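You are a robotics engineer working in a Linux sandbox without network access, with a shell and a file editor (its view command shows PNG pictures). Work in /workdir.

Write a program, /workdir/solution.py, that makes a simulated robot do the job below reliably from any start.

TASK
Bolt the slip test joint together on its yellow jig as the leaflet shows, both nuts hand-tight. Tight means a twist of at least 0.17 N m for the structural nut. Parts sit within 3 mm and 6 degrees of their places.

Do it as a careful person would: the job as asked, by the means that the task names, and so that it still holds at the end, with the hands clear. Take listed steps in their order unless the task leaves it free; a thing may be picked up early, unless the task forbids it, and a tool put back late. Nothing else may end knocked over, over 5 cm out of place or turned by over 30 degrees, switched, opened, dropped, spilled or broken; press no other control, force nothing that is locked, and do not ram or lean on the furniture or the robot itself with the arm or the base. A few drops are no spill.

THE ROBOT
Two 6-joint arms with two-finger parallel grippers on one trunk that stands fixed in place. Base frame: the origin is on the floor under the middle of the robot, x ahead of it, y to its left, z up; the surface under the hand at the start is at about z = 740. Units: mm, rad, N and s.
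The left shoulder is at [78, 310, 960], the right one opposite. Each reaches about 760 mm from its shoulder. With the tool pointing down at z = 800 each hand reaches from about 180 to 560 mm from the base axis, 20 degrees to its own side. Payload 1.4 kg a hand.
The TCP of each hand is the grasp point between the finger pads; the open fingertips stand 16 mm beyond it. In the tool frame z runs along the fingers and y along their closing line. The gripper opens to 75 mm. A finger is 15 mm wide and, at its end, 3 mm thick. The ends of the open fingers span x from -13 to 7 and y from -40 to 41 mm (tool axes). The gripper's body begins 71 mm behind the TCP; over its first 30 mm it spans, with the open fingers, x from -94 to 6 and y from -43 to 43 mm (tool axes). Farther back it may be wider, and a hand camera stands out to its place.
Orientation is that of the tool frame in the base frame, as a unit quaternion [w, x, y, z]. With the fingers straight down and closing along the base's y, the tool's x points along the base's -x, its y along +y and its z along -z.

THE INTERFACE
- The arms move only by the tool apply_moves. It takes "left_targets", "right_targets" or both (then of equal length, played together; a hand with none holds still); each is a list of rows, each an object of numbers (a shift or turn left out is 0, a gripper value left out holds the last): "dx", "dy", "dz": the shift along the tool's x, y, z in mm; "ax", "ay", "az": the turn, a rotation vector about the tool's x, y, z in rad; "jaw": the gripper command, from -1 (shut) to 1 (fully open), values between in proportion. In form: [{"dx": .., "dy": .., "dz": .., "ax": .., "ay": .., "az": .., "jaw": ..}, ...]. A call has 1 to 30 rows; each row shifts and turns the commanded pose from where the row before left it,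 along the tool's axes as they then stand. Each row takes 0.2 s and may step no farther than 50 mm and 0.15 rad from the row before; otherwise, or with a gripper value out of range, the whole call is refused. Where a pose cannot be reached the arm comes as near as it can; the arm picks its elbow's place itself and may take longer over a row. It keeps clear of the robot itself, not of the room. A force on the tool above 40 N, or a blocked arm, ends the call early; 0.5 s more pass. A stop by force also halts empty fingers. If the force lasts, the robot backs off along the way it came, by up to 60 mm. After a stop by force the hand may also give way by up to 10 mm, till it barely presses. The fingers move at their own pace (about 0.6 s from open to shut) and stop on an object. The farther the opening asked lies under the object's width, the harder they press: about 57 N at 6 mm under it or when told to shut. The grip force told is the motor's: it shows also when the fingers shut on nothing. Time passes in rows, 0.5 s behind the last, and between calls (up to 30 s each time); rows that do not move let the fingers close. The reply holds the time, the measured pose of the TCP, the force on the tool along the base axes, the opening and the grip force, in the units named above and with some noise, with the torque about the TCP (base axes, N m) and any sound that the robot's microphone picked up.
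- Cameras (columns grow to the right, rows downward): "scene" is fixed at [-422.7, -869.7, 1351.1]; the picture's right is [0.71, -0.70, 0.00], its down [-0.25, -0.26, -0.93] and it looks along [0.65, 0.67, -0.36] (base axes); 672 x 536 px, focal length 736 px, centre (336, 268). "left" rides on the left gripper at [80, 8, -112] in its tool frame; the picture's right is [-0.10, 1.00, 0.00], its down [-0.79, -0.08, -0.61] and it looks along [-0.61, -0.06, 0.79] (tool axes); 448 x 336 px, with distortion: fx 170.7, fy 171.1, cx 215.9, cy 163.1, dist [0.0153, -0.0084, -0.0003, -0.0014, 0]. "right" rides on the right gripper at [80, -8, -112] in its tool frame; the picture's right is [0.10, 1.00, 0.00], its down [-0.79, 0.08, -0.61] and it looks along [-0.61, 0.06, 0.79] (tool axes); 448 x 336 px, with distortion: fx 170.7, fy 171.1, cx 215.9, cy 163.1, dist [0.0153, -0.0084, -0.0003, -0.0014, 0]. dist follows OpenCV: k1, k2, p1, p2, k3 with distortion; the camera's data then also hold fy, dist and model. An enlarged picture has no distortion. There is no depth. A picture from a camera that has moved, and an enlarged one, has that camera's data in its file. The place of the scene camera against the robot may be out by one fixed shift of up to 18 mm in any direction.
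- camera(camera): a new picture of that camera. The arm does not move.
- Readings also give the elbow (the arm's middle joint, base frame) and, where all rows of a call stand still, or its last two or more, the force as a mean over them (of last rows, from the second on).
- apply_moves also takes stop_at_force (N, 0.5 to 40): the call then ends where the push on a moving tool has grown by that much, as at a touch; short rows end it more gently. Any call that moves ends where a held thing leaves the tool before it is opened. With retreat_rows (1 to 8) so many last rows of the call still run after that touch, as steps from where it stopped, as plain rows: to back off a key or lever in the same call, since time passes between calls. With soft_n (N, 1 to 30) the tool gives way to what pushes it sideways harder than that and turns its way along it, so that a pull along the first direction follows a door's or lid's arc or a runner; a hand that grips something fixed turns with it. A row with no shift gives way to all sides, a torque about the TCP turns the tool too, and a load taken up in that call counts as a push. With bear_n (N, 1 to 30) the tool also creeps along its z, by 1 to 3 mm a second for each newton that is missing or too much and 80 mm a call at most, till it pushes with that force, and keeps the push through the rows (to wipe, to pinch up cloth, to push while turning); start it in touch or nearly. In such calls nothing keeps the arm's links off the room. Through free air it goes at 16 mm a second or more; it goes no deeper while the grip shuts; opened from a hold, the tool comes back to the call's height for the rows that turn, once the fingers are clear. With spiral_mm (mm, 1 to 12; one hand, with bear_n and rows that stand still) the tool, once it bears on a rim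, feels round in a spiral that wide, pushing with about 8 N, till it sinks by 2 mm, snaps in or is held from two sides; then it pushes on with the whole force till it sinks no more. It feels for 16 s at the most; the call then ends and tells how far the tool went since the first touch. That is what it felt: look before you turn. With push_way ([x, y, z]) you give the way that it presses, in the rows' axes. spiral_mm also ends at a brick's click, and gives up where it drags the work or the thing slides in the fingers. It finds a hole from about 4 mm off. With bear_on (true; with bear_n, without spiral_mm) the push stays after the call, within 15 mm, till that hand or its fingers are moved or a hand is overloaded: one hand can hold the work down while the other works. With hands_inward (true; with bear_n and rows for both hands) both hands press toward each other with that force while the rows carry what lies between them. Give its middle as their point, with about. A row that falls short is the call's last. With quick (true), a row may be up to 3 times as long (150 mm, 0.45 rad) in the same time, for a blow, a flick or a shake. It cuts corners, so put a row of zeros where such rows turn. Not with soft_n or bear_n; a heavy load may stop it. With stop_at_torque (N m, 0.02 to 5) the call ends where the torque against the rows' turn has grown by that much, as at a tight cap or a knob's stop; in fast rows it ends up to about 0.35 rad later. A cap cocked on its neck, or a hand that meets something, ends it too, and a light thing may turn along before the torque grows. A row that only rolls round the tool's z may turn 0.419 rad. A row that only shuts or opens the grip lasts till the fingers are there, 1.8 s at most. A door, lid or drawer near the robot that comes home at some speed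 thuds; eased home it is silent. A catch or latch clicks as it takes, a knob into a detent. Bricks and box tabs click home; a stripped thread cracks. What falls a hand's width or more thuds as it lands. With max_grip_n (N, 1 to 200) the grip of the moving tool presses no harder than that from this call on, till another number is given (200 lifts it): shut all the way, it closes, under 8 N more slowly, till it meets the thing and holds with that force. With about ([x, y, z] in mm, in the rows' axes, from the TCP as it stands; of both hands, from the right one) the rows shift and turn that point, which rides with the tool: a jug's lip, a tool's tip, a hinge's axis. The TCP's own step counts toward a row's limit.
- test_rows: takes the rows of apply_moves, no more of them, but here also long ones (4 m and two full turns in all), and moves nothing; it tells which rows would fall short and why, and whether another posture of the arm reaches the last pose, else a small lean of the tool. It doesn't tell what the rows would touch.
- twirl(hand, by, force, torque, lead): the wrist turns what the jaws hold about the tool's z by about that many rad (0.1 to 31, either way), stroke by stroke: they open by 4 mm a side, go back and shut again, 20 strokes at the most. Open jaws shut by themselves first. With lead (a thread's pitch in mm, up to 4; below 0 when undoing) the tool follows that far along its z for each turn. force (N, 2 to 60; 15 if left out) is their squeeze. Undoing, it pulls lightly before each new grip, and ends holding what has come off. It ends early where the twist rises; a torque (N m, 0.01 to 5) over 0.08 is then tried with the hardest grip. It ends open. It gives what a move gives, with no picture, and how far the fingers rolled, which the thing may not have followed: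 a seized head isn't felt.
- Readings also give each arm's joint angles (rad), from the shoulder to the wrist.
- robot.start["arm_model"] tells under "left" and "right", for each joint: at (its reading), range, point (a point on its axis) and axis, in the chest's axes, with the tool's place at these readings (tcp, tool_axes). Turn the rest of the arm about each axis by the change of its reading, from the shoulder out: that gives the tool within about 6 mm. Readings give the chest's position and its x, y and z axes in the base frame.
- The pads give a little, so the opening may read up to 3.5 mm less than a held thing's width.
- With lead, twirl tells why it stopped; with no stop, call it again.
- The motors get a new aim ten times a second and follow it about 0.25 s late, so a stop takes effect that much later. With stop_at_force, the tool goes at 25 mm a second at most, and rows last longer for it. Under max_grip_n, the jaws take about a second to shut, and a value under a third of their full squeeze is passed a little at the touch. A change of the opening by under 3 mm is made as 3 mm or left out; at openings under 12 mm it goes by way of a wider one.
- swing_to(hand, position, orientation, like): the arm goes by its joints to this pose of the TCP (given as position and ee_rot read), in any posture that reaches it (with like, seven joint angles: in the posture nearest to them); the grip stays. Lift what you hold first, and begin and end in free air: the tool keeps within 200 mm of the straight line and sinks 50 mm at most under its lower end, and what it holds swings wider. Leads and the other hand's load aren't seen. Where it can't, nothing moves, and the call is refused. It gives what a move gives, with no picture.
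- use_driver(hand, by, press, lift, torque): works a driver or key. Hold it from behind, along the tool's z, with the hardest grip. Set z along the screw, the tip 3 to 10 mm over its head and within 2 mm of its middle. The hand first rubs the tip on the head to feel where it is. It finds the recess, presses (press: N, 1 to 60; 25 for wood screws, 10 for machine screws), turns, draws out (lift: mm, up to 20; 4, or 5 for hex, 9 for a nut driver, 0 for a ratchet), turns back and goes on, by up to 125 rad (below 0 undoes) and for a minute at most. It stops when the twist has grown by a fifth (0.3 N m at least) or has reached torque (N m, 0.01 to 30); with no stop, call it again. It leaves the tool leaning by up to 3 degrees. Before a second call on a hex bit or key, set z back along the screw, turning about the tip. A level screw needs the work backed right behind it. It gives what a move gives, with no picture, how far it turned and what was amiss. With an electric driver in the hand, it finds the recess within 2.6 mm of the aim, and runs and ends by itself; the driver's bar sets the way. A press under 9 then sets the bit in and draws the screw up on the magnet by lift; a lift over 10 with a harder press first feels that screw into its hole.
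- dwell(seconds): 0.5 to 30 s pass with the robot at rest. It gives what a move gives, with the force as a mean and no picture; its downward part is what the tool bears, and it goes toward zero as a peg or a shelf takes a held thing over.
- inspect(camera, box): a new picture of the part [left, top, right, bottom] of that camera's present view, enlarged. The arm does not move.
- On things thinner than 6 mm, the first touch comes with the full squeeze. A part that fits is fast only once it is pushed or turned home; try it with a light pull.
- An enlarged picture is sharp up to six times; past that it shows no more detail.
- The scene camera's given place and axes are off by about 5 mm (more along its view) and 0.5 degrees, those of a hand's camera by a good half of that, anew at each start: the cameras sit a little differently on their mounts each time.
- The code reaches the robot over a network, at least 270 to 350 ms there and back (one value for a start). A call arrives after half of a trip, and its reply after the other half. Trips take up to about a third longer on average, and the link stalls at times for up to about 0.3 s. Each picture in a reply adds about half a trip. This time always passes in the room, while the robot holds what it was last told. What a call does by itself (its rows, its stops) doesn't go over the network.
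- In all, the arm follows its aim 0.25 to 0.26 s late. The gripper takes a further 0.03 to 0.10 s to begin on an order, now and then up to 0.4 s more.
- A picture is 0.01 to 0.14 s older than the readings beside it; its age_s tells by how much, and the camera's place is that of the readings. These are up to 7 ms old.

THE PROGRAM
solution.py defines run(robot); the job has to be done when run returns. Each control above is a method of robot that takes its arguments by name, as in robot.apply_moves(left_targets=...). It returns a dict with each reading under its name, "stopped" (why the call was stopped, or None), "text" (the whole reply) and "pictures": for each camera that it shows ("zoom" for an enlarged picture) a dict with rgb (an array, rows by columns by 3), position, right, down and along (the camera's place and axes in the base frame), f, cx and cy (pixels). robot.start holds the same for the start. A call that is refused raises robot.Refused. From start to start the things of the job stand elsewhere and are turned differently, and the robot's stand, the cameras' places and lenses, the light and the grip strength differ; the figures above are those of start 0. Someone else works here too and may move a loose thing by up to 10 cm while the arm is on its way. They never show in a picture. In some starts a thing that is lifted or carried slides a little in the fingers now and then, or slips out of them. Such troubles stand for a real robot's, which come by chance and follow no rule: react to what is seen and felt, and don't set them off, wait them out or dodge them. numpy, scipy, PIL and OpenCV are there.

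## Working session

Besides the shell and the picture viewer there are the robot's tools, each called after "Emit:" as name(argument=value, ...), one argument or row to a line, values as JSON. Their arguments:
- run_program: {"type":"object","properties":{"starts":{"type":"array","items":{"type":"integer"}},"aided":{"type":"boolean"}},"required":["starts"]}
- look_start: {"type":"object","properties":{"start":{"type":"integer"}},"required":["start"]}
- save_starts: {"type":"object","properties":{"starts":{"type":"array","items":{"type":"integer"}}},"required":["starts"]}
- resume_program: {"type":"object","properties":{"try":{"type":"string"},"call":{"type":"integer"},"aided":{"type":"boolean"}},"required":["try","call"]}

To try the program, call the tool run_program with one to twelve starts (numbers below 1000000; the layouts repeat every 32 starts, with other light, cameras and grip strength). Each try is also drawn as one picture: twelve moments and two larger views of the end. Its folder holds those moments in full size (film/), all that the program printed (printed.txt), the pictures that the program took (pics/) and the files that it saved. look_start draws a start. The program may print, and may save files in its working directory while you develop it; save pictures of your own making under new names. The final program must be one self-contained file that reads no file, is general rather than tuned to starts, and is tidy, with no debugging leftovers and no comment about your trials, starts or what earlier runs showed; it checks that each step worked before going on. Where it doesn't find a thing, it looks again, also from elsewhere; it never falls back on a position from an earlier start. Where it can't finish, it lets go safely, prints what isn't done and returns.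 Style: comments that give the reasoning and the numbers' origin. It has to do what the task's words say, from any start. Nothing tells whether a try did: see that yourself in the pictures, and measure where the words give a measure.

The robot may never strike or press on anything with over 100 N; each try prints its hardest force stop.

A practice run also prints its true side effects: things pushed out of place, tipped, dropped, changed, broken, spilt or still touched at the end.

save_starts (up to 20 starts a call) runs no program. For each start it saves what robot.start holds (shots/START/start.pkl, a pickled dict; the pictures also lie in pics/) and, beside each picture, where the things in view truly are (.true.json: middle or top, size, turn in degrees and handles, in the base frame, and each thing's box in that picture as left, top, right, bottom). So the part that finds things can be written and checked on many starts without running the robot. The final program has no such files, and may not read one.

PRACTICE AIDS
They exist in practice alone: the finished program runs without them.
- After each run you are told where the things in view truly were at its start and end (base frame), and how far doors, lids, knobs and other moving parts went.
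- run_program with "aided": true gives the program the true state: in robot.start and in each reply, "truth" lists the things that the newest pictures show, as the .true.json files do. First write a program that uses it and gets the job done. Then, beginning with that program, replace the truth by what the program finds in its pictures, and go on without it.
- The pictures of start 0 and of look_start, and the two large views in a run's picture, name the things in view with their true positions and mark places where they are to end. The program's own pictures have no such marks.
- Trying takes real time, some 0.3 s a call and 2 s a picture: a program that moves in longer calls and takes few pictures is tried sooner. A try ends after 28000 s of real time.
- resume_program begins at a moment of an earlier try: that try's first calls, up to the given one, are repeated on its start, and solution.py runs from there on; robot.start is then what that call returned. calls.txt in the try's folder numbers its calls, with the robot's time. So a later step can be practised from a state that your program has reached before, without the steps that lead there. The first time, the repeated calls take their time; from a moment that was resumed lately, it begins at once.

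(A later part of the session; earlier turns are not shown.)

Emit:
run_program(
  starts=[1008,1011,1009,330,333,338,341,347],
  aided=true,
)

```text
start 1008: the program ran to its end; ended at 1211 s after 616 calls; force stops 0; side effects: none; picture: runs/024_start1008/film.png
truly, at the start (base frame, mm): cover plate middle [431.0, 276.0, 761.0], turned -90.0 degrees; cover plate middle [511.0, 276.0, 761.0], turned -90.0 degrees; pull plate middle [591.0, 275.0, 763.0], turned 90.0 degrees; pull plate middle [671.0, 275.0, 763.0], turned -90.0 degrees; structural bolt middle [793.0, -226.0, 768.0], turned 104.0 degrees; hardened washer middle [470.0, -185.0, 760.0], turned -90.0 degrees; hardened washer middle [540.0, -185.0, 760.0], turned -90.0 degrees; structural bolt middle [410.0, -283.0, 768.0], turned -23.0 degrees; hardened washer middle [470.0, -255.0, 760.0], turned -90.0 degrees; hardened washer middle [540.0, -255.0, 760.0], turned -90.0 degrees; structural nut middle [490.0, -325.0, 754.0], turned -90.0 degrees; structural nut middle [580.0, -325.0, 754.0], turned -90.0 degrees; plate board middle [551.0, 276.0, 749.0], turned -90.0 degrees; slip joint jig middle [550.0, 0.0, 762.0], turned -90.0 degrees; blue t-shirt middle [611.0, -484.0, 790.0], its own corners (two of the hem, then the upper outer ends) [[653.0, -388.0, 746.0], [635.0, -418.0, 745.0], [571.0, -387.0, 774.0], [585.0, -389.0, 748.0]], the middle of its top edge [590.0, -540.0, 825.0], 12% lying open; laundry tub middle [605.0, -488.0, 780.0], turned -90.0 degrees
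truly, at the end (base frame, mm): cover plate middle [551.0, 0.0, 789.0], turned -90.0 degrees; cover plate middle [551.0, 0.0, 773.0], turned -90.0 degrees; pull plate middle [551.0, 63.0, 781.0], turned 90.0 degrees; pull plate middle [550.0, -61.0, 781.0], turned -90.0 degrees; structural bolt middle [550.0, -30.0, 784.0], turned 151.0 degrees; hardened washer middle [544.0, 1.0, 794.0], turned -126.0 degrees; structural bolt middle [550.0, 30.0, 784.0], turned -30.0 degrees; hardened washer middle [551.0, 31.0, 794.0], turned -101.0 degrees; structural nut middle [490.0, -325.0, 754.0], turned -90.0 degrees; structural nut middle [580.0, -325.0, 754.0], turned -90.0 degrees; yellow duster middle [503.0, 535.0, 756.0], its own corners [[500.0, 508.0, 740.0], [565.0, 472.0, 757.0], [562.0, 596.0, 711.0], [425.0, 555.0, 741.0]], 24% lying open; blue t-shirt middle [611.0, -484.0, 790.0], its own corners (two of the hem, then the upper outer ends) [[653.0, -388.0, 746.0], [635.0, -418.0, 745.0], [571.0, -387.0, 774.0], [585.0, -389.0, 748.0]], the middle of its top edge [590.0, -540.0, 825.0], 12% lying open; laundry tub middle [605.0, -488.0, 780.0], turned -90.0 degrees; plate board middle [551.0, 276.0, 749.0], turned -90.0 degrees; bolt board middle [560.0, -255.0, 750.0], turned -90.0 degrees
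Stopped: no washer is within reach. Not done: washer, nut, nut

start 1011: the program ran to its end; ended at 874 s after 431 calls; force stops 0; side effects: none; picture: runs/024_start1011/film.png
truly, at the start (base frame, mm): cover plate middle [431.0, 266.0, 761.0], turned -93.0 degrees; cover plate middle [511.0, 261.0, 761.0], turned -93.0 degrees; pull plate middle [591.0, 256.0, 763.0], turned 87.0 degrees; pull plate middle [671.0, 251.0, 763.0], turned -93.0 degrees; structural bolt middle [638.0, -93.0, 768.0], turned -169.0 degrees; hardened washer middle [470.0, -184.0, 760.0], turned -90.0 degrees; hardened washer middle [540.0, -184.0, 760.0], turned -90.0 degrees; structural bolt middle [660.0, -270.0, 776.0], turned -105.0 degrees; hardened washer middle [469.0, -254.0, 760.0], turned -90.0 degrees; hardened washer middle [539.0, -254.0, 760.0], turned -90.0 degrees; structural nut middle [514.0, -330.0, 754.0], turned -56.0 degrees; structural nut middle [566.0, -326.0, 754.0], turned 135.0 degrees; yellow duster middle [503.0, 535.0, 756.0], its own corners [[500.0, 508.0, 740.0], [565.0, 472.0, 757.0], [562.0, 596.0, 711.0], [425.0, 555.0, 741.0]], 24% lying open; blue t-shirt middle [611.0, -484.0, 790.0], its own corners (two of the hem, then the upper outer ends) [[653.0, -388.0, 746.0], [635.0, -418.0, 745.0], [571.0, -387.0, 774.0], [585.0, -389.0, 748.0]], the middle of its top edge [590.0, -540.0, 825.0], 12% lying open; laundry tub middle [605.0, -488.0, 780.0], turned -90.0 degrees; bolt board middle [559.0, -254.0, 750.0], turned -90.0 degrees
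truly, at the end (base frame, mm): cover plate middle [551.0, -1.0, 773.0], turned -90.0 degrees; cover plate middle [550.0, -1.0, 789.0], turned -90.0 degrees; pull plate middle [551.0, 63.0, 781.0], turned 90.0 degrees; pull plate middle [550.0, -62.0, 781.0], turned -90.0 degrees; structural bolt middle [550.0, -30.0, 784.0], turned -151.0 degrees; hardened washer middle [551.0, 30.0, 794.0], turned -27.0 degrees; structural bolt middle [551.0, 30.0, 784.0], turned -90.0 degrees; hardened washer middle [551.0, -30.0, 794.0], turned -25.0 degrees; structural nut middle [514.0, -330.0, 754.0], turned -56.0 degrees; structural nut middle [566.0, -326.0, 754.0], turned 135.0 degrees; yellow duster middle [503.0, 535.0, 756.0], its own corners [[500.0, 508.0, 740.0], [565.0, 472.0, 757.0], [562.0, 596.0, 711.0], [425.0, 555.0, 741.0]], 24% lying open; blue t-shirt middle [611.0, -484.0, 790.0], its own corners (two of the hem, then the upper outer ends) [[653.0, -388.0, 746.0], [635.0, -418.0, 745.0], [571.0, -387.0, 774.0], [585.0, -389.0, 748.0]], the middle of its top edge [590.0, -540.0, 825.0], 12% lying open; laundry tub middle [605.0, -488.0, 780.0], turned -90.0 degrees; plate board middle [551.0, 259.0, 749.0], turned -93.0 degrees; bolt board middle [559.0, -254.0, 750.0], turned -90.0 degrees
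Stopped: practice ends here. Not done: nut, nut

start 1009: the program ran to its end; ended at 1100 s after 561 calls; force stops 0; side effects: none; picture: runs/024_start1009/film.png
truly, at the start (base frame, mm): cover plate middle [434.0, 317.0, 761.0], turned -86.0 degrees; cover plate middle [514.0, 322.0, 761.0], turned -86.0 degrees; pull plate middle [593.0, 328.0, 763.0], turned 94.0 degrees; pull plate middle [673.0, 333.0, 763.0], turned -86.0 degrees; structural bolt middle [666.0, -31.0, 768.0], turned 37.0 degrees; hardened washer middle [465.0, -135.0, 760.0], turned -93.0 degrees; hardened washer middle [535.0, -139.0, 760.0], turned -93.0 degrees; structural bolt middle [704.0, -194.0, 768.0], turned -97.0 degrees; hardened washer middle [461.0, -205.0, 760.0], turned -93.0 degrees; hardened washer middle [531.0, -209.0, 760.0], turned -93.0 degrees; structural nut middle [521.0, -272.0, 754.0], turned -114.0 degrees; structural nut middle [567.0, -281.0, 754.0], turned -93.0 degrees; plate board middle [554.0, 325.0, 749.0], turned -86.0 degrees; slip joint jig middle [550.0, 50.0, 762.0], turned -90.0 degrees; blue t-shirt middle [611.0, -434.0, 790.0], its own corners (two of the hem, then the upper outer ends) [[653.0, -338.0, 746.0], [635.0, -368.0, 745.0], [571.0, -337.0, 774.0], [585.0, -339.0, 748.0]], the middle of its top edge [590.0, -490.0, 825.0], 12% lying open; laundry tub middle [605.0, -438.0, 780.0], turned -90.0 degrees
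truly, at the end (base frame, mm): cover plate middle [551.0, 51.0, 789.0], turned -90.0 degrees; cover plate middle [550.0, 51.0, 773.0], turned -90.0 degrees; pull plate middle [551.0, 114.0, 781.0], turned 90.0 degrees; pull plate middle [550.0, -10.0, 781.0], turned -90.0 degrees; structural bolt middle [550.0, 20.0, 784.0], turned 30.0 degrees; hardened washer middle [550.0, 51.0, 794.0], turned -96.0 degrees; structural bolt middle [550.0, 80.0, 784.0], turned -90.0 degrees; hardened washer middle [551.0, 80.0, 794.0], turned -114.0 degrees; structural nut middle [521.0, -272.0, 754.0], turned -114.0 degrees; structural nut middle [567.0, -281.0, 754.0], turned -93.0 degrees; yellow duster middle [503.0, 585.0, 756.0], its own corners [[500.0, 558.0, 740.0], [565.0, 522.0, 757.0], [562.0, 646.0, 711.0], [425.0, 605.0, 741.0]], 24% lying open; plate board middle [553.0, 325.0, 749.0], turned -86.0 degrees; blue t-shirt middle [611.0, -434.0, 790.0], its own corners (two of the hem, then the upper outer ends) [[653.0, -338.0, 746.0], [635.0, -368.0, 745.0], [571.0, -337.0, 774.0], [585.0, -339.0, 748.0]], the middle of its top edge [590.0, -490.0, 825.0], 12% lying open; laundry tub middle [605.0, -438.0, 780.0], turned -90.0 degrees; bolt board middle [551.0, -210.0, 750.0], turned -93.0 degrees
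Stopped: no washer is within reach. Not done: washer, nut, nut

start 330: the program ran to its end; ended at 1053 s after 553 calls; force stops 0; side effects: none; picture: runs/024_start330/film.png
truly, at the start (base frame, mm): cover plate middle [426.0, 322.0, 761.0], turned -100.0 degrees; cover plate middle [505.0, 307.0, 761.0], turned -100.0 degrees; pull plate middle [584.0, 293.0, 763.0], turned 80.0 degrees; pull plate middle [663.0, 279.0, 763.0], turned -100.0 degrees; structural bolt middle [751.0, -278.0, 768.0], turned 169.0 degrees; hardened washer middle [481.0, -195.0, 760.0], turned -90.0 degrees; hardened washer middle [551.0, -195.0, 760.0], turned -90.0 degrees; structural bolt middle [665.0, -204.0, 776.0], turned 10.0 degrees; hardened washer middle [481.0, -265.0, 760.0], turned -90.0 degrees; hardened washer middle [551.0, -265.0, 760.0], turned -90.0 degrees; structural nut middle [507.0, -317.0, 754.0], turned -35.0 degrees; structural nut middle [592.0, -334.0, 754.0], turned -90.0 degrees; slip joint jig middle [550.0, 0.0, 762.0], turned -90.0 degrees; plate board middle [545.0, 300.0, 749.0], turned -100.0 degrees; blue t-shirt middle [611.0, -484.0, 790.0], its own corners (two of the hem, then the upper outer ends) [[653.0, -388.0, 746.0], [635.0, -418.0, 745.0], [571.0, -387.0, 774.0], [585.0, -389.0, 748.0]], the middle of its top edge [590.0, -540.0, 825.0], 12% lying open; laundry tub middle [605.0, -488.0, 780.0], turned -90.0 degrees
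truly, at the end (base frame, mm): cover plate middle [550.0, 0.0, 789.0], turned 89.0 degrees; cover plate middle [550.0, 0.0, 773.0], turned 90.0 degrees; pull plate middle [550.0, 61.0, 781.0], turned 90.0 degrees; pull plate middle [550.0, -62.0, 781.0], turned -90.0 degrees; structural bolt middle [550.0, -30.0, 784.0], turned -150.0 degrees; hardened washer middle [552.0, 6.0, 794.0], turned -72.0 degrees; structural bolt middle [551.0, 30.0, 784.0], turned 30.0 degrees; hardened washer middle [551.0, 30.0, 797.0], turned -49.0 degrees; structural nut middle [507.0, -317.0, 754.0], turned -35.0 degrees; structural nut middle [592.0, -334.0, 754.0], turned -90.0 degrees; yellow duster middle [503.0, 535.0, 756.0], its own corners [[500.0, 508.0, 740.0], [565.0, 472.0, 757.0], [562.0, 596.0, 711.0], [425.0, 555.0, 741.0]], 24% lying open; blue t-shirt middle [611.0, -484.0, 790.0], its own corners (two of the hem, then the upper outer ends) [[653.0, -388.0, 746.0], [635.0, -418.0, 745.0], [571.0, -387.0, 774.0], [585.0, -389.0, 748.0]], the middle of its top edge [590.0, -540.0, 825.0], 12% lying open; plate board middle [544.0, 300.0, 749.0], turned -100.0 degrees; laundry tub middle [605.0, -488.0, 780.0], turned -90.0 degrees; bolt board middle [571.0, -264.0, 750.0], turned -90.0 degrees
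Stopped: the washer is not on its seat. Not done: washer, washer, nut, nut

start 333: the program ran to its end; ended at 1257 s after 610 calls; force stops 0; side effects: none; picture: runs/024_start333/film.png
truly, at the start (base frame, mm): cover plate middle [426.0, 242.0, 761.0], turned -90.0 degrees; cover plate middle [506.0, 243.0, 761.0], turned -90.0 degrees; pull plate middle [586.0, 244.0, 763.0], turned 90.0 degrees; pull plate middle [666.0, 244.0, 763.0], turned -90.0 degrees; structural bolt middle [376.0, -303.0, 768.0], turned 156.0 degrees; hardened washer middle [480.0, -182.0, 760.0], turned -92.0 degrees; hardened washer middle [550.0, -184.0, 760.0], turned -92.0 degrees; structural bolt middle [629.0, -309.0, 776.0], turned 91.0 degrees; hardened washer middle [478.0, -252.0, 760.0], turned -92.0 degrees; hardened washer middle [548.0, -254.0, 760.0], turned -92.0 degrees; structural nut middle [514.0, -311.0, 754.0], turned -20.0 degrees; structural nut middle [562.0, -319.0, 754.0], turned 18.0 degrees; plate board middle [546.0, 243.0, 749.0], turned -90.0 degrees; slip joint jig middle [550.0, 0.0, 762.0], turned -90.0 degrees; blue t-shirt middle [611.0, -484.0, 790.0], its own corners (two of the hem, then the upper outer ends) [[653.0, -388.0, 746.0], [635.0, -418.0, 745.0], [571.0, -387.0, 774.0], [585.0, -389.0, 748.0]], the middle of its top edge [590.0, -540.0, 825.0], 12% lying open; laundry tub middle [605.0, -488.0, 780.0], turned -90.0 degrees
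truly, at the end (base frame, mm): cover plate middle [550.0, -1.0, 773.0], turned -90.0 degrees; cover plate middle [550.0, 1.0, 789.0], turned -90.0 degrees; pull plate middle [550.0, 62.0, 781.0], turned 90.0 degrees; pull plate middle [550.0, -62.0, 781.0], turned -90.0 degrees; structural bolt middle [550.0, -30.0, 784.0], turned -90.0 degrees; hardened washer middle [539.0, -3.0, 794.0], turned -48.0 degrees; structural bolt middle [550.0, 30.0, 784.0], turned 150.0 degrees; hardened washer middle [550.0, 31.0, 794.0], turned -22.0 degrees; structural nut middle [514.0, -311.0, 754.0], turned -20.0 degrees; structural nut middle [562.0, -319.0, 754.0], turned 18.0 degrees; yellow duster middle [503.0, 535.0, 756.0], its own corners [[500.0, 508.0, 740.0], [565.0, 472.0, 757.0], [562.0, 596.0, 711.0], [425.0, 555.0, 741.0]], 24% lying open; blue t-shirt middle [611.0, -484.0, 790.0], its own corners (two of the hem, then the upper outer ends) [[653.0, -388.0, 746.0], [635.0, -418.0, 745.0], [571.0, -387.0, 774.0], [585.0, -389.0, 748.0]], the middle of its top edge [590.0, -540.0, 825.0], 12% lying open; laundry tub middle [605.0, -488.0, 780.0], turned -90.0 degrees; plate board middle [546.0, 243.0, 749.0], turned -90.0 degrees; bolt board middle [568.0, -255.0, 750.0], turned -92.0 degrees
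Stopped: the washer lies otherwise than thought. Not done: washer, nut, nut

start 338: the program ran to its end; ended at 903 s after 457 calls; force stops 0; side effects: none; picture: runs/024_start338/film.png
truly, at the start (base frame, mm): cover plate middle [431.0, 273.0, 761.0], turned -94.0 degrees; cover plate middle [511.0, 268.0, 761.0], turned -94.0 degrees; pull plate middle [591.0, 262.0, 763.0], turned 86.0 degrees; pull plate middle [670.0, 257.0, 763.0], turned -94.0 degrees; structural bolt middle [665.0, -92.0, 768.0], turned -40.0 degrees; hardened washer middle [470.0, -185.0, 760.0], turned -90.0 degrees; hardened washer middle [540.0, -185.0, 760.0], turned -90.0 degrees; structural bolt middle [373.0, -283.0, 768.0], turned 127.0 degrees; hardened washer middle [470.0, -255.0, 760.0], turned -90.0 degrees; hardened washer middle [540.0, -255.0, 760.0], turned -90.0 degrees; structural nut middle [528.0, -311.0, 754.0], turned -77.0 degrees; structural nut middle [580.0, -325.0, 754.0], turned -90.0 degrees; slip joint jig middle [550.0, 0.0, 762.0], turned -90.0 degrees; plate board middle [551.0, 265.0, 749.0], turned -94.0 degrees; bolt board middle [560.0, -255.0, 750.0], turned -90.0 degrees
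truly, at the end (base frame, mm): cover plate middle [550.0, 0.0, 789.0], turned 90.0 degrees; cover plate middle [550.0, 0.0, 773.0], turned 91.0 degrees; pull plate middle [550.0, 62.0, 781.0], turned 90.0 degrees; pull plate middle [549.0, -62.0, 781.0], turned -90.0 degrees; structural bolt middle [550.0, -30.0, 784.0], turned -30.0 degrees; hardened washer middle [550.0, 29.0, 794.0], turned -99.0 degrees; structural bolt middle [550.0, 30.0, 784.0], turned 89.0 degrees; hardened washer middle [550.0, -29.0, 794.0], turned -38.0 degrees; structural nut middle [528.0, -311.0, 754.0], turned -77.0 degrees; structural nut middle [580.0, -325.0, 754.0], turned -90.0 degrees; blue t-shirt middle [611.0, -484.0, 790.0], its own corners (two of the hem, then the upper outer ends) [[653.0, -388.0, 746.0], [635.0, -418.0, 745.0], [571.0, -387.0, 774.0], [585.0, -389.0, 748.0]], the middle of its top edge [590.0, -540.0, 825.0], 12% lying open; laundry tub middle [605.0, -488.0, 780.0], turned -90.0 degrees; plate board middle [551.0, 265.0, 749.0], turned -94.0 degrees; bolt board middle [560.0, -255.0, 750.0], turned -90.0 degrees
Stopped: practice ends here. Not done: nut, nut

start 341: the program ran to its end; ended at 1116 s after 540 calls; force stops 0; side effects: none; picture: runs/024_start341/film.png
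truly, at the start (base frame, mm): cover plate middle [438.0, 283.0, 761.0], turned -89.0 degrees; cover plate middle [518.0, 284.0, 761.0], turned -89.0 degrees; pull plate middle [598.0, 286.0, 763.0], turned 91.0 degrees; pull plate middle [678.0, 287.0, 763.0], turned -89.0 degrees; structural bolt middle [638.0, -82.0, 768.0], turned 148.0 degrees; hardened washer middle [470.0, -135.0, 760.0], turned -90.0 degrees; hardened washer middle [540.0, -135.0, 760.0], turned -90.0 degrees; structural bolt middle [365.0, -165.0, 768.0], turned 56.0 degrees; hardened washer middle [470.0, -205.0, 760.0], turned -90.0 degrees; hardened washer middle [540.0, -205.0, 760.0], turned -90.0 degrees; structural nut middle [490.0, -275.0, 754.0], turned -90.0 degrees; structural nut middle [580.0, -275.0, 754.0], turned -90.0 degrees; plate board middle [558.0, 285.0, 749.0], turned -89.0 degrees; slip joint jig middle [550.0, 50.0, 762.0], turned -90.0 degrees; blue t-shirt middle [611.0, -434.0, 790.0], its own corners (two of the hem, then the upper outer ends) [[653.0, -338.0, 746.0], [635.0, -368.0, 745.0], [571.0, -337.0, 774.0], [585.0, -339.0, 748.0]], the middle of its top edge [590.0, -490.0, 825.0], 12% lying open; laundry tub middle [605.0, -438.0, 780.0], turned -90.0 degrees
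truly, at the end (base frame, mm): cover plate middle [550.0, 51.0, 789.0], turned -90.0 degrees; cover plate middle [550.0, 51.0, 773.0], turned -90.0 degrees; pull plate middle [550.0, 112.0, 781.0], turned 90.0 degrees; pull plate middle [550.0, -13.0, 781.0], turned -90.0 degrees; structural bolt middle [550.0, 20.0, 784.0], turned 150.0 degrees; hardened washer middle [551.0, 80.0, 794.0], turned -90.0 degrees; structural bolt middle [550.0, 80.0, 784.0], turned 91.0 degrees; hardened washer middle [551.0, -26.0, 788.0], turned -114.0 degrees; structural nut middle [490.0, -275.0, 754.0], turned -90.0 degrees; structural nut middle [580.0, -275.0, 754.0], turned -90.0 degrees; blue t-shirt middle [611.0, -434.0, 790.0], its own corners (two of the hem, then the upper outer ends) [[653.0, -338.0, 746.0], [635.0, -368.0, 745.0], [571.0, -337.0, 774.0], [585.0, -339.0, 748.0]], the middle of its top edge [590.0, -490.0, 825.0], 12% lying open; laundry tub middle [605.0, -438.0, 780.0], turned -90.0 degrees; plate board middle [558.0, 285.0, 749.0], turned -89.0 degrees
Stopped: no washer is within reach. Not done: washer, nut, nut

start 347: the program ran to its end; ended at 947 s after 507 calls; force stops 0; side effects: none; picture: runs/024_start347/film.png
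truly, at the start (base frame, mm): cover plate middle [435.0, 318.0, 761.0], turned -92.0 degrees; cover plate middle [515.0, 316.0, 761.0], turned -92.0 degrees; pull plate middle [595.0, 314.0, 763.0], turned 88.0 degrees; pull plate middle [675.0, 312.0, 763.0], turned -92.0 degrees; structural bolt middle [647.0, -55.0, 768.0], turned -74.0 degrees; hardened washer middle [464.0, -141.0, 760.0], turned -88.0 degrees; hardened washer middle [534.0, -139.0, 760.0], turned -88.0 degrees; structural bolt middle [772.0, -189.0, 768.0], turned 0.0 degrees; hardened washer middle [466.0, -211.0, 760.0], turned -88.0 degrees; hardened washer middle [536.0, -209.0, 760.0], turned -88.0 degrees; structural nut middle [489.0, -280.0, 754.0], turned -88.0 degrees; structural nut middle [579.0, -277.0, 754.0], turned -88.0 degrees; plate board middle [555.0, 315.0, 749.0], turned -92.0 degrees; slip joint jig middle [550.0, 50.0, 762.0], turned -90.0 degrees; blue t-shirt middle [611.0, -434.0, 790.0], its own corners (two of the hem, then the upper outer ends) [[653.0, -338.0, 746.0], [635.0, -368.0, 745.0], [571.0, -337.0, 774.0], [585.0, -339.0, 748.0]], the middle of its top edge [590.0, -490.0, 825.0], 12% lying open; laundry tub middle [605.0, -438.0, 780.0], turned -90.0 degrees
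truly, at the end (base frame, mm): cover plate middle [551.0, 49.0, 789.0], turned 90.0 degrees; cover plate middle [551.0, 50.0, 773.0], turned 90.0 degrees; pull plate middle [550.0, 111.0, 781.0], turned 90.0 degrees; pull plate middle [551.0, -13.0, 781.0], turned -90.0 degrees; structural bolt middle [551.0, 80.0, 784.0], turned -30.0 degrees; structural bolt middle [550.0, 20.0, 784.0], turned 31.0 degrees; hardened washer middle [551.0, 80.0, 794.0], turned -26.0 degrees; hardened washer middle [554.0, 50.0, 794.0], turned 121.0 degrees; structural nut middle [489.0, -280.0, 754.0], turned -88.0 degrees; structural nut middle [579.0, -277.0, 754.0], turned -88.0 degrees; blue t-shirt middle [611.0, -434.0, 790.0], its own corners (two of the hem, then the upper outer ends) [[653.0, -338.0, 746.0], [635.0, -368.0, 745.0], [571.0, -337.0, 774.0], [585.0, -339.0, 748.0]], the middle of its top edge [590.0, -490.0, 825.0], 12% lying open; plate board middle [555.0, 315.0, 749.0], turned -91.0 degrees; laundry tub middle [605.0, -438.0, 780.0], turned -90.0 degrees
Stopped: the washer lies otherwise than thought. Not done: washer, nut, nut
```

```bash
cd /workdir; for s in 1008 1011 1009 330 333 338 341 347; do echo "== $s"; grep "DROPPED\|SETBACK\|shove\|closer\|new .*fallen\|new bolt" runs/024_start$s/dbg.txt | grep -v "SETBACK dropped" | sed 's/^ *\([0-9]*\) *[0-9.]* */\1 /' | cut -c1-125 | head -n 19; done
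```

```text
== 1008
37 closer bolt 0.56 [409.0, -285.06, 768.42] fallen
37 new bolt q 0.61 [409.51, -285.31, 767.19] 6.49 0.5 fallen
38 closer nut 0.55 [578.27, -327.6, 754.29] 
54 closer bolt 0.59 [799.29, -228.15, 758.3] fallen
54 new bolt q 0.58 [790.77, -229.4, 766.46] 14.28 1.85 fallen
219 DROPPED pull plate [519.79, 100.33, 840.34]
226 new pull plate q 0.82 [537.85, 145.87, 774.26] -176.09 19.75 fallen
342 DROPPED washer [546.21, 3.4, 853.15]
362 new washer q 0.7 [636.19, 183.5, 763.14] -89.97 92.1 fallen
362 shove washer [636.19, 183.5, 763.14] lean 92.1 cost 4.23 left -19/27 [-0.0, -55.0, -0.0]
366 SETBACK a washer isn't where it was
372 new washer q 0.66 [556.49, 185.76, 763.34] -91.05 89.46 fallen
372 shove washer [556.49, 185.76, 763.34] lean 89.46 cost 4.61 left -19/19 [-1.0, -54.99, 0.0]
376 SETBACK a washer isn't where it was
382 new washer q 0.75 [595.11, 185.65, 762.98] -91.12 89.33 fallen
382 shove washer [595.11, 185.65, 762.98] lean 89.33 cost 4.79 left -19/27 [-1.07, -54.99, 0.0]
386 SETBACK a washer isn't where it was
392 new washer q 0.7 [694.57, 217.0, 756.74] 0.0 32.46 fallen
392 shove washer [694.57, 217.0, 756.74] lean 32.46 cost inf None None None
== 1011
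11 new bolt q 0.71 [662.61, -267.51, 774.47] 40.76 0.02 
11 new bolt q 0.65 [638.55, -90.57, 767.61] 40.76 0.02 
141 DROPPED cover plate [507.2, 3.59, 842.4]
149 new cover plate q 0.82 [488.94, 5.39, 755.62] 0.41 28.65 fallen
149 shove cover plate [488.94, 5.39, 755.62] lean 28.65 cost 0.61 left -123/17 [-93.97, -34.2, -11.15]
157 shoved miss [-5.6, 1.4, -0.2, 0.3, 1.4, 0.3] F [3.4, -0.9, -1.2]
269 DROPPED pull plate [495.23, -59.63, 845.6]
274 shove pull plate [465.17, -63.64, 744.99] lean 0.04 cost 0.16 right 39/20 [-93.97, 34.2, 0.0]
282 shoved miss [-13.5, -2.9, -0.6, -0.2, 3.2, -0.2] F [7.1, 1.6, 3.2]
346 DROPPED cover plate [467.93, 17.77, 834.87]
== 1009
11 new bolt q 0.64 [703.42, -193.21, 767.61] 0.0 0.01 
11 new bolt q 0.61 [664.14, -29.96, 767.59] 0.0 0.01 
144 DROPPED cover plate [517.38, 51.64, 843.19]
149 shove cover plate [502.95, 52.25, 758.74] lean 0.02 cost 0.2 left -39/20 [-100.0, 0.0, -15.75]
157 shoved miss [-11.8, 4.2, -1.0, 0.5, 2.0, 0.2] F [4.8, -2.9, 1.4]
203 DROPPED pull plate [532.97, 176.85, 837.51]
210 new pull plate q 0.87 [538.82, 204.25, 776.89] -172.11 17.7 fallen
265 DROPPED pull plate [500.7, -10.09, 843.22]
273 new pull plate q 0.81 [479.5, -10.35, 758.49] 0.54 29.03 fallen
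273 shove pull plate [479.5, -10.35, 758.49] lean 29.03 cost 0.68 left -123/9 [-93.97, -34.2, -14.33]
278 SETBACK the pull plate lies otherwise than thought
279 shove pull plate [481.46, -9.77, 755.71] lean 23.08 cost 0.22 left -79/22 [-93.97, -34.2, -10.33]
287 shoved miss [-12.8, 1.6, -4.3, 0.1, 3.1, -0.9] F [5.1, -2.8, -1.2]
360 DROPPED washer [548.29, 71.65, 851.29]
383 new washer q 0.84 [617.67, 286.1, 771.85] 95.21 82.18 fallen
383 shove washer [617.67, 286.1, 771.85] lean 82.18 cost 3.75 left 0/28 [-2.79, 54.93, 0.0]
391 shoved miss [1.7, 0.9, 2.0, -0.1, -0.2, -0.6] F [5.8, -0.3, -0.6]
397 new washer q 0.9 [644.6, 305.37, 772.01] 95.59 104.69 fallen
397 new washer q 0.76 [597.84, 411.65, 762.79] -86.89 100.45 fallen
== 330
11 new bolt q 0.74 [750.97, -284.31, 767.62] 20.38 0.01 
11 new bolt q 0.68 [665.03, -209.38, 775.08] 40.76 0.01 
157 DROPPED cover plate [475.19, 48.89, 852.49]
207 DROPPED pull plate [518.44, 59.1, 845.1]
283 DROPPED pull plate [473.92, -47.33, 827.6]
288 shove pull plate [467.14, -38.99, 744.98] lean 0.02 cost 0.19 left -44/20 [-76.6, 64.28, 0.01]
297 shoved miss [-9.2, 9.7, -0.2, 1.8, 2.0, -0.5] F [4.2, -3.7, 0.0]
344 DROPPED cover plate [483.17, 7.45, 850.01]
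390 DROPPED washer [550.24, 18.0, 851.59]
415 new washer q 0.66 [406.91, 191.6, 754.89] -89.79 93.92 fallen
415 shove washer [406.91, 191.6, 754.89] lean 93.92 cost 0.18 left -59/19 [-0.1, -55.0, -0.0]
419 SETBACK a washer isn't where it was
425 new washer q 0.81 [473.98, 192.36, 754.8] 90.52 92.0 fallen
425 new washer q 0.78 [444.31, 193.14, 754.52] -89.62 89.37 fallen
425 new washer q 0.69 [426.97, 192.42, 754.86] -90.51 87.99 fallen
425 shove washer [473.97, 192.38, 754.8] lean 92.0 cost 1.83 left -19/19 [-0.56, -55.0, 0.0]
429 SETBACK a washer isn't where it was
435 new washer q 0.81 [517.14, 192.27, 755.22] -90.93 87.52 fallen
435 new washer q 0.79 [497.86, 193.08, 755.07] -89.34 88.92 fallen
== 333
6 new bolt q 0.79 [375.99, -300.21, 767.66] 0.0 0.1 
11 new bolt q 0.76 [629.17, -309.99, 774.93] 0.0 0.03 
138 DROPPED cover plate [486.42, 51.17, 833.99]
146 new cover plate q 0.81 [477.09, 78.53, 752.8] 2.07 21.42 fallen
193 DROPPED pull plate [517.12, 112.63, 854.79]
200 new pull plate q 0.8 [543.63, 148.96, 778.21] 159.07 15.52 fallen
294 DROPPED pull plate [489.8, -61.24, 846.2]
301 new pull plate q 0.79 [476.04, -54.94, 755.72] -0.37 27.42 fallen
301 shove pull plate [476.04, -54.94, 755.72] lean 27.42 cost 0.57 right 122/12 [-76.6, 64.28, -10.08]
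304 SETBACK the pull plate lies otherwise than thought
305 shove pull plate [477.13, -55.12, 754.17] lean 19.88 cost 0.17 right 79/22 [-76.6, 64.28, -9.04]
313 shoved miss [0.1, -1.6, 0.5, -0.4, 0.5, 0.0] F [-1.2, -2.5, 1.5]
318 shove pull plate [468.68, -40.42, 744.99] lean 0.04 cost 0.18 right 41/19 [-93.97, -34.2, 0.02]
327 shoved miss [-15.2, -8.6, -2.0, -2.1, 3.3, -0.3] F [2.9, 0.3, 2.2]
399 DROPPED washer [543.86, 15.22, 853.41]
419 closer washer 0.4 [549.41, -15.84, 807.86] fallen
424 new washer q 0.81 [788.73, -433.22, 754.95] -134.92 90.6 fallen
424 new washer q 0.76 [803.75, -448.09, 755.09] 45.13 88.98 fallen
424 shove washer [788.74, -433.21, 754.95] lean 90.6 cost inf None None None
== 338
6 new bolt q 0.85 [373.59, -280.15, 767.68] 40.76 0.04 
11 new bolt q 0.74 [668.0, -91.01, 767.61] 40.76 0.01 
138 DROPPED cover plate [490.59, 2.07, 843.75]
143 shove cover plate [471.68, 7.75, 743.02] lean 0.02 cost 0.16 right 41/20 [-100.0, 0.0, -0.01]
152 shoved miss [-8.5, -5.3, -1.1, -1.0, 2.1, -0.3] F [5.4, 2.2, -0.6]
202 DROPPED pull plate [518.81, 65.54, 843.69]
280 DROPPED pull plate [472.42, -41.41, 832.99]
327 DROPPED cover plate [476.72, 20.4, 849.16]
375 DROPPED washer [546.18, 3.85, 844.21]
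421 DROPPED washer [549.16, -32.6, 846.36]
== 341
6 new bolt q 0.87 [366.77, -163.52, 767.68] 20.38 0.04 
11 new bolt q 0.75 [639.63, -80.48, 767.6] 0.0 0.01 
137 DROPPED cover plate [495.13, 79.43, 849.67]
142 shove cover plate [473.11, 106.04, 742.94] lean 0.05 cost 0.15 left -21/19 [-76.6, -64.28, -0.01]
150 shoved miss [-11.7, -1.2, -0.1, -0.6, 2.6, 0.5] F [6.2, 0.9, 1.5]
233 DROPPED pull plate [503.04, -8.32, 845.28]
241 new pull plate q 0.84 [469.0, -9.95, 759.53] 5.74 28.09 fallen
241 shove pull plate [469.0, -9.95, 759.53] lean 28.09 cost 0.44 left -117/15 [-93.97, -34.2, -16.73]
245 SETBACK the pull plate lies otherwise than thought
246 shove pull plate [471.81, -9.5, 752.36] lean 19.13 cost 0.17 right 84/21 [-76.6, 64.28, -7.01]
255 shoved miss [-11.3, -1.9, -3.9, -0.4, 3.0, 0.1] F [1.9, -0.9, 4.6]
271 SETBACK stopped in row 8 (right hand): the held thing left the tool; the commanded pose is now the measured one
321 DROPPED cover plate [493.38, 104.85, 837.05]
328 new cover plate q 0.92 [482.19, 125.08, 754.67] 0.6 27.28 fallen
328 shove cover plate [482.19, 125.08, 754.67] lean 27.28 cost 0.63 right 57/31 [-76.6, -64.28, -11.0]
341 shoved miss [-9.4, -9.9, -3.8, -2.3, 2.0, -0.2] F [4.4, 3.2, -0.2]
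413 DROPPED washer [551.52, -2.43, 844.59]
433 new washer q 0.71 [625.83, -107.2, 761.9] -89.58 93.72 fallen
433 new washer q 0.71 [575.1, -107.24, 761.91] 91.78 87.26 fallen
== 347
11 new bolt q 0.76 [773.56, -198.88, 767.66] 20.38 0.01 
11 new bolt q 0.71 [648.94, -63.27, 767.64] 20.38 0.03 
55 SETBACK the bolt lies otherwise than thought
164 DROPPED cover plate [475.29, 84.44, 857.95]
213 DROPPED pull plate [547.51, 184.75, 836.18]
220 new pull plate q 0.85 [552.47, 207.56, 775.49] -172.28 18.35 fallen
275 DROPPED pull plate [517.76, -15.84, 845.7]
325 DROPPED cover plate [476.96, 73.97, 845.89]
373 DROPPED washer [558.57, 47.76, 845.53]
382 new washer q 0.72 [559.92, -293.84, 773.45] 113.45 143.4 fallen
382 shove washer [559.92, -293.84, 773.45] lean 143.4 cost 3.55 right -19/35 [0.88, 54.99, -0.0]
387 SETBACK a washer isn't where it was
393 new washer q 0.79 [624.75, -305.74, 763.09] -87.51 86.26 fallen
393 new washer q 0.75 [580.35, -307.54, 762.71] -87.82 86.2 fallen
393 new washer q 0.7 [539.36, -308.87, 762.77] -87.78 86.66 fallen
393 shove washer [624.75, -305.74, 763.09] lean 86.26 cost inf None None None
422 new washer q 0.76 [610.77, -118.92, 762.67] 90.27 70.84 fallen
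422 shove washer [610.77, -118.92, 762.67] lean 70.84 cost 3.87 right 19/35 [1.75, -54.97, -0.0]
431 SETBACK the washer lies otherwise than thought
```

```bash
cd /workdir && ls && wc -l src/*.py
```

```text
__pycache__
build.py
cal.py
dev.py
e1.py
e2.py
ed.py
err.pkl
ev.sh
final_v7.py
fing.pkl
lib0.py
lint.py
m2.sh
meas.py
mock.py
mont.py
off.py
pics
rec.py
replay.py
runs
shots
solution.py
src
src_v1
src_v2
src_v3
src_v4
src_v5
src_v6
src_v7
start0
t1.py
t10.py
t11.py
t12.py
t2.py
t20.py
t21.py
t22.py
t23.py
t24.py
t25.py
t26.py
t27.py
t28.py
t29.py
t3.py
t30.py
t31.py
t32.py
t33.py
t34.py
t35.py
t36.py
t37.py
t4.py
t40.py
t41.py
t42.py
t43.py
t44.py
t45.py
t46.py
t5.py
t50.py
t51.py
t52.py
t53.py
t6.py
t60.py
t61.py
t62.py
t63.py
t64.py
t65.py
t7.py
t70.py
t71.py
t72.py
t73.py
t74.py
t8.py
t80.py
t81.py
t82.py
t83.py
t84.py
t85.py
t86.py
t9.py
tail_drop.py
tail_drop2.py
tail_probe.py
tail_res.py
tail_survey.py
truth.py
v
x_survey.py
   258 src/a_geom.py
   129 src/b_parts.py
   239 src/c_vision.py
   101 src/d_kin.py
    80 src/e_belief.py
   273 src/f_arm.py
   332 src/g_scene.py
   309 src/h_plan.py
   342 src/i_work.py
   404 src/j_job.py
  2467 total
```

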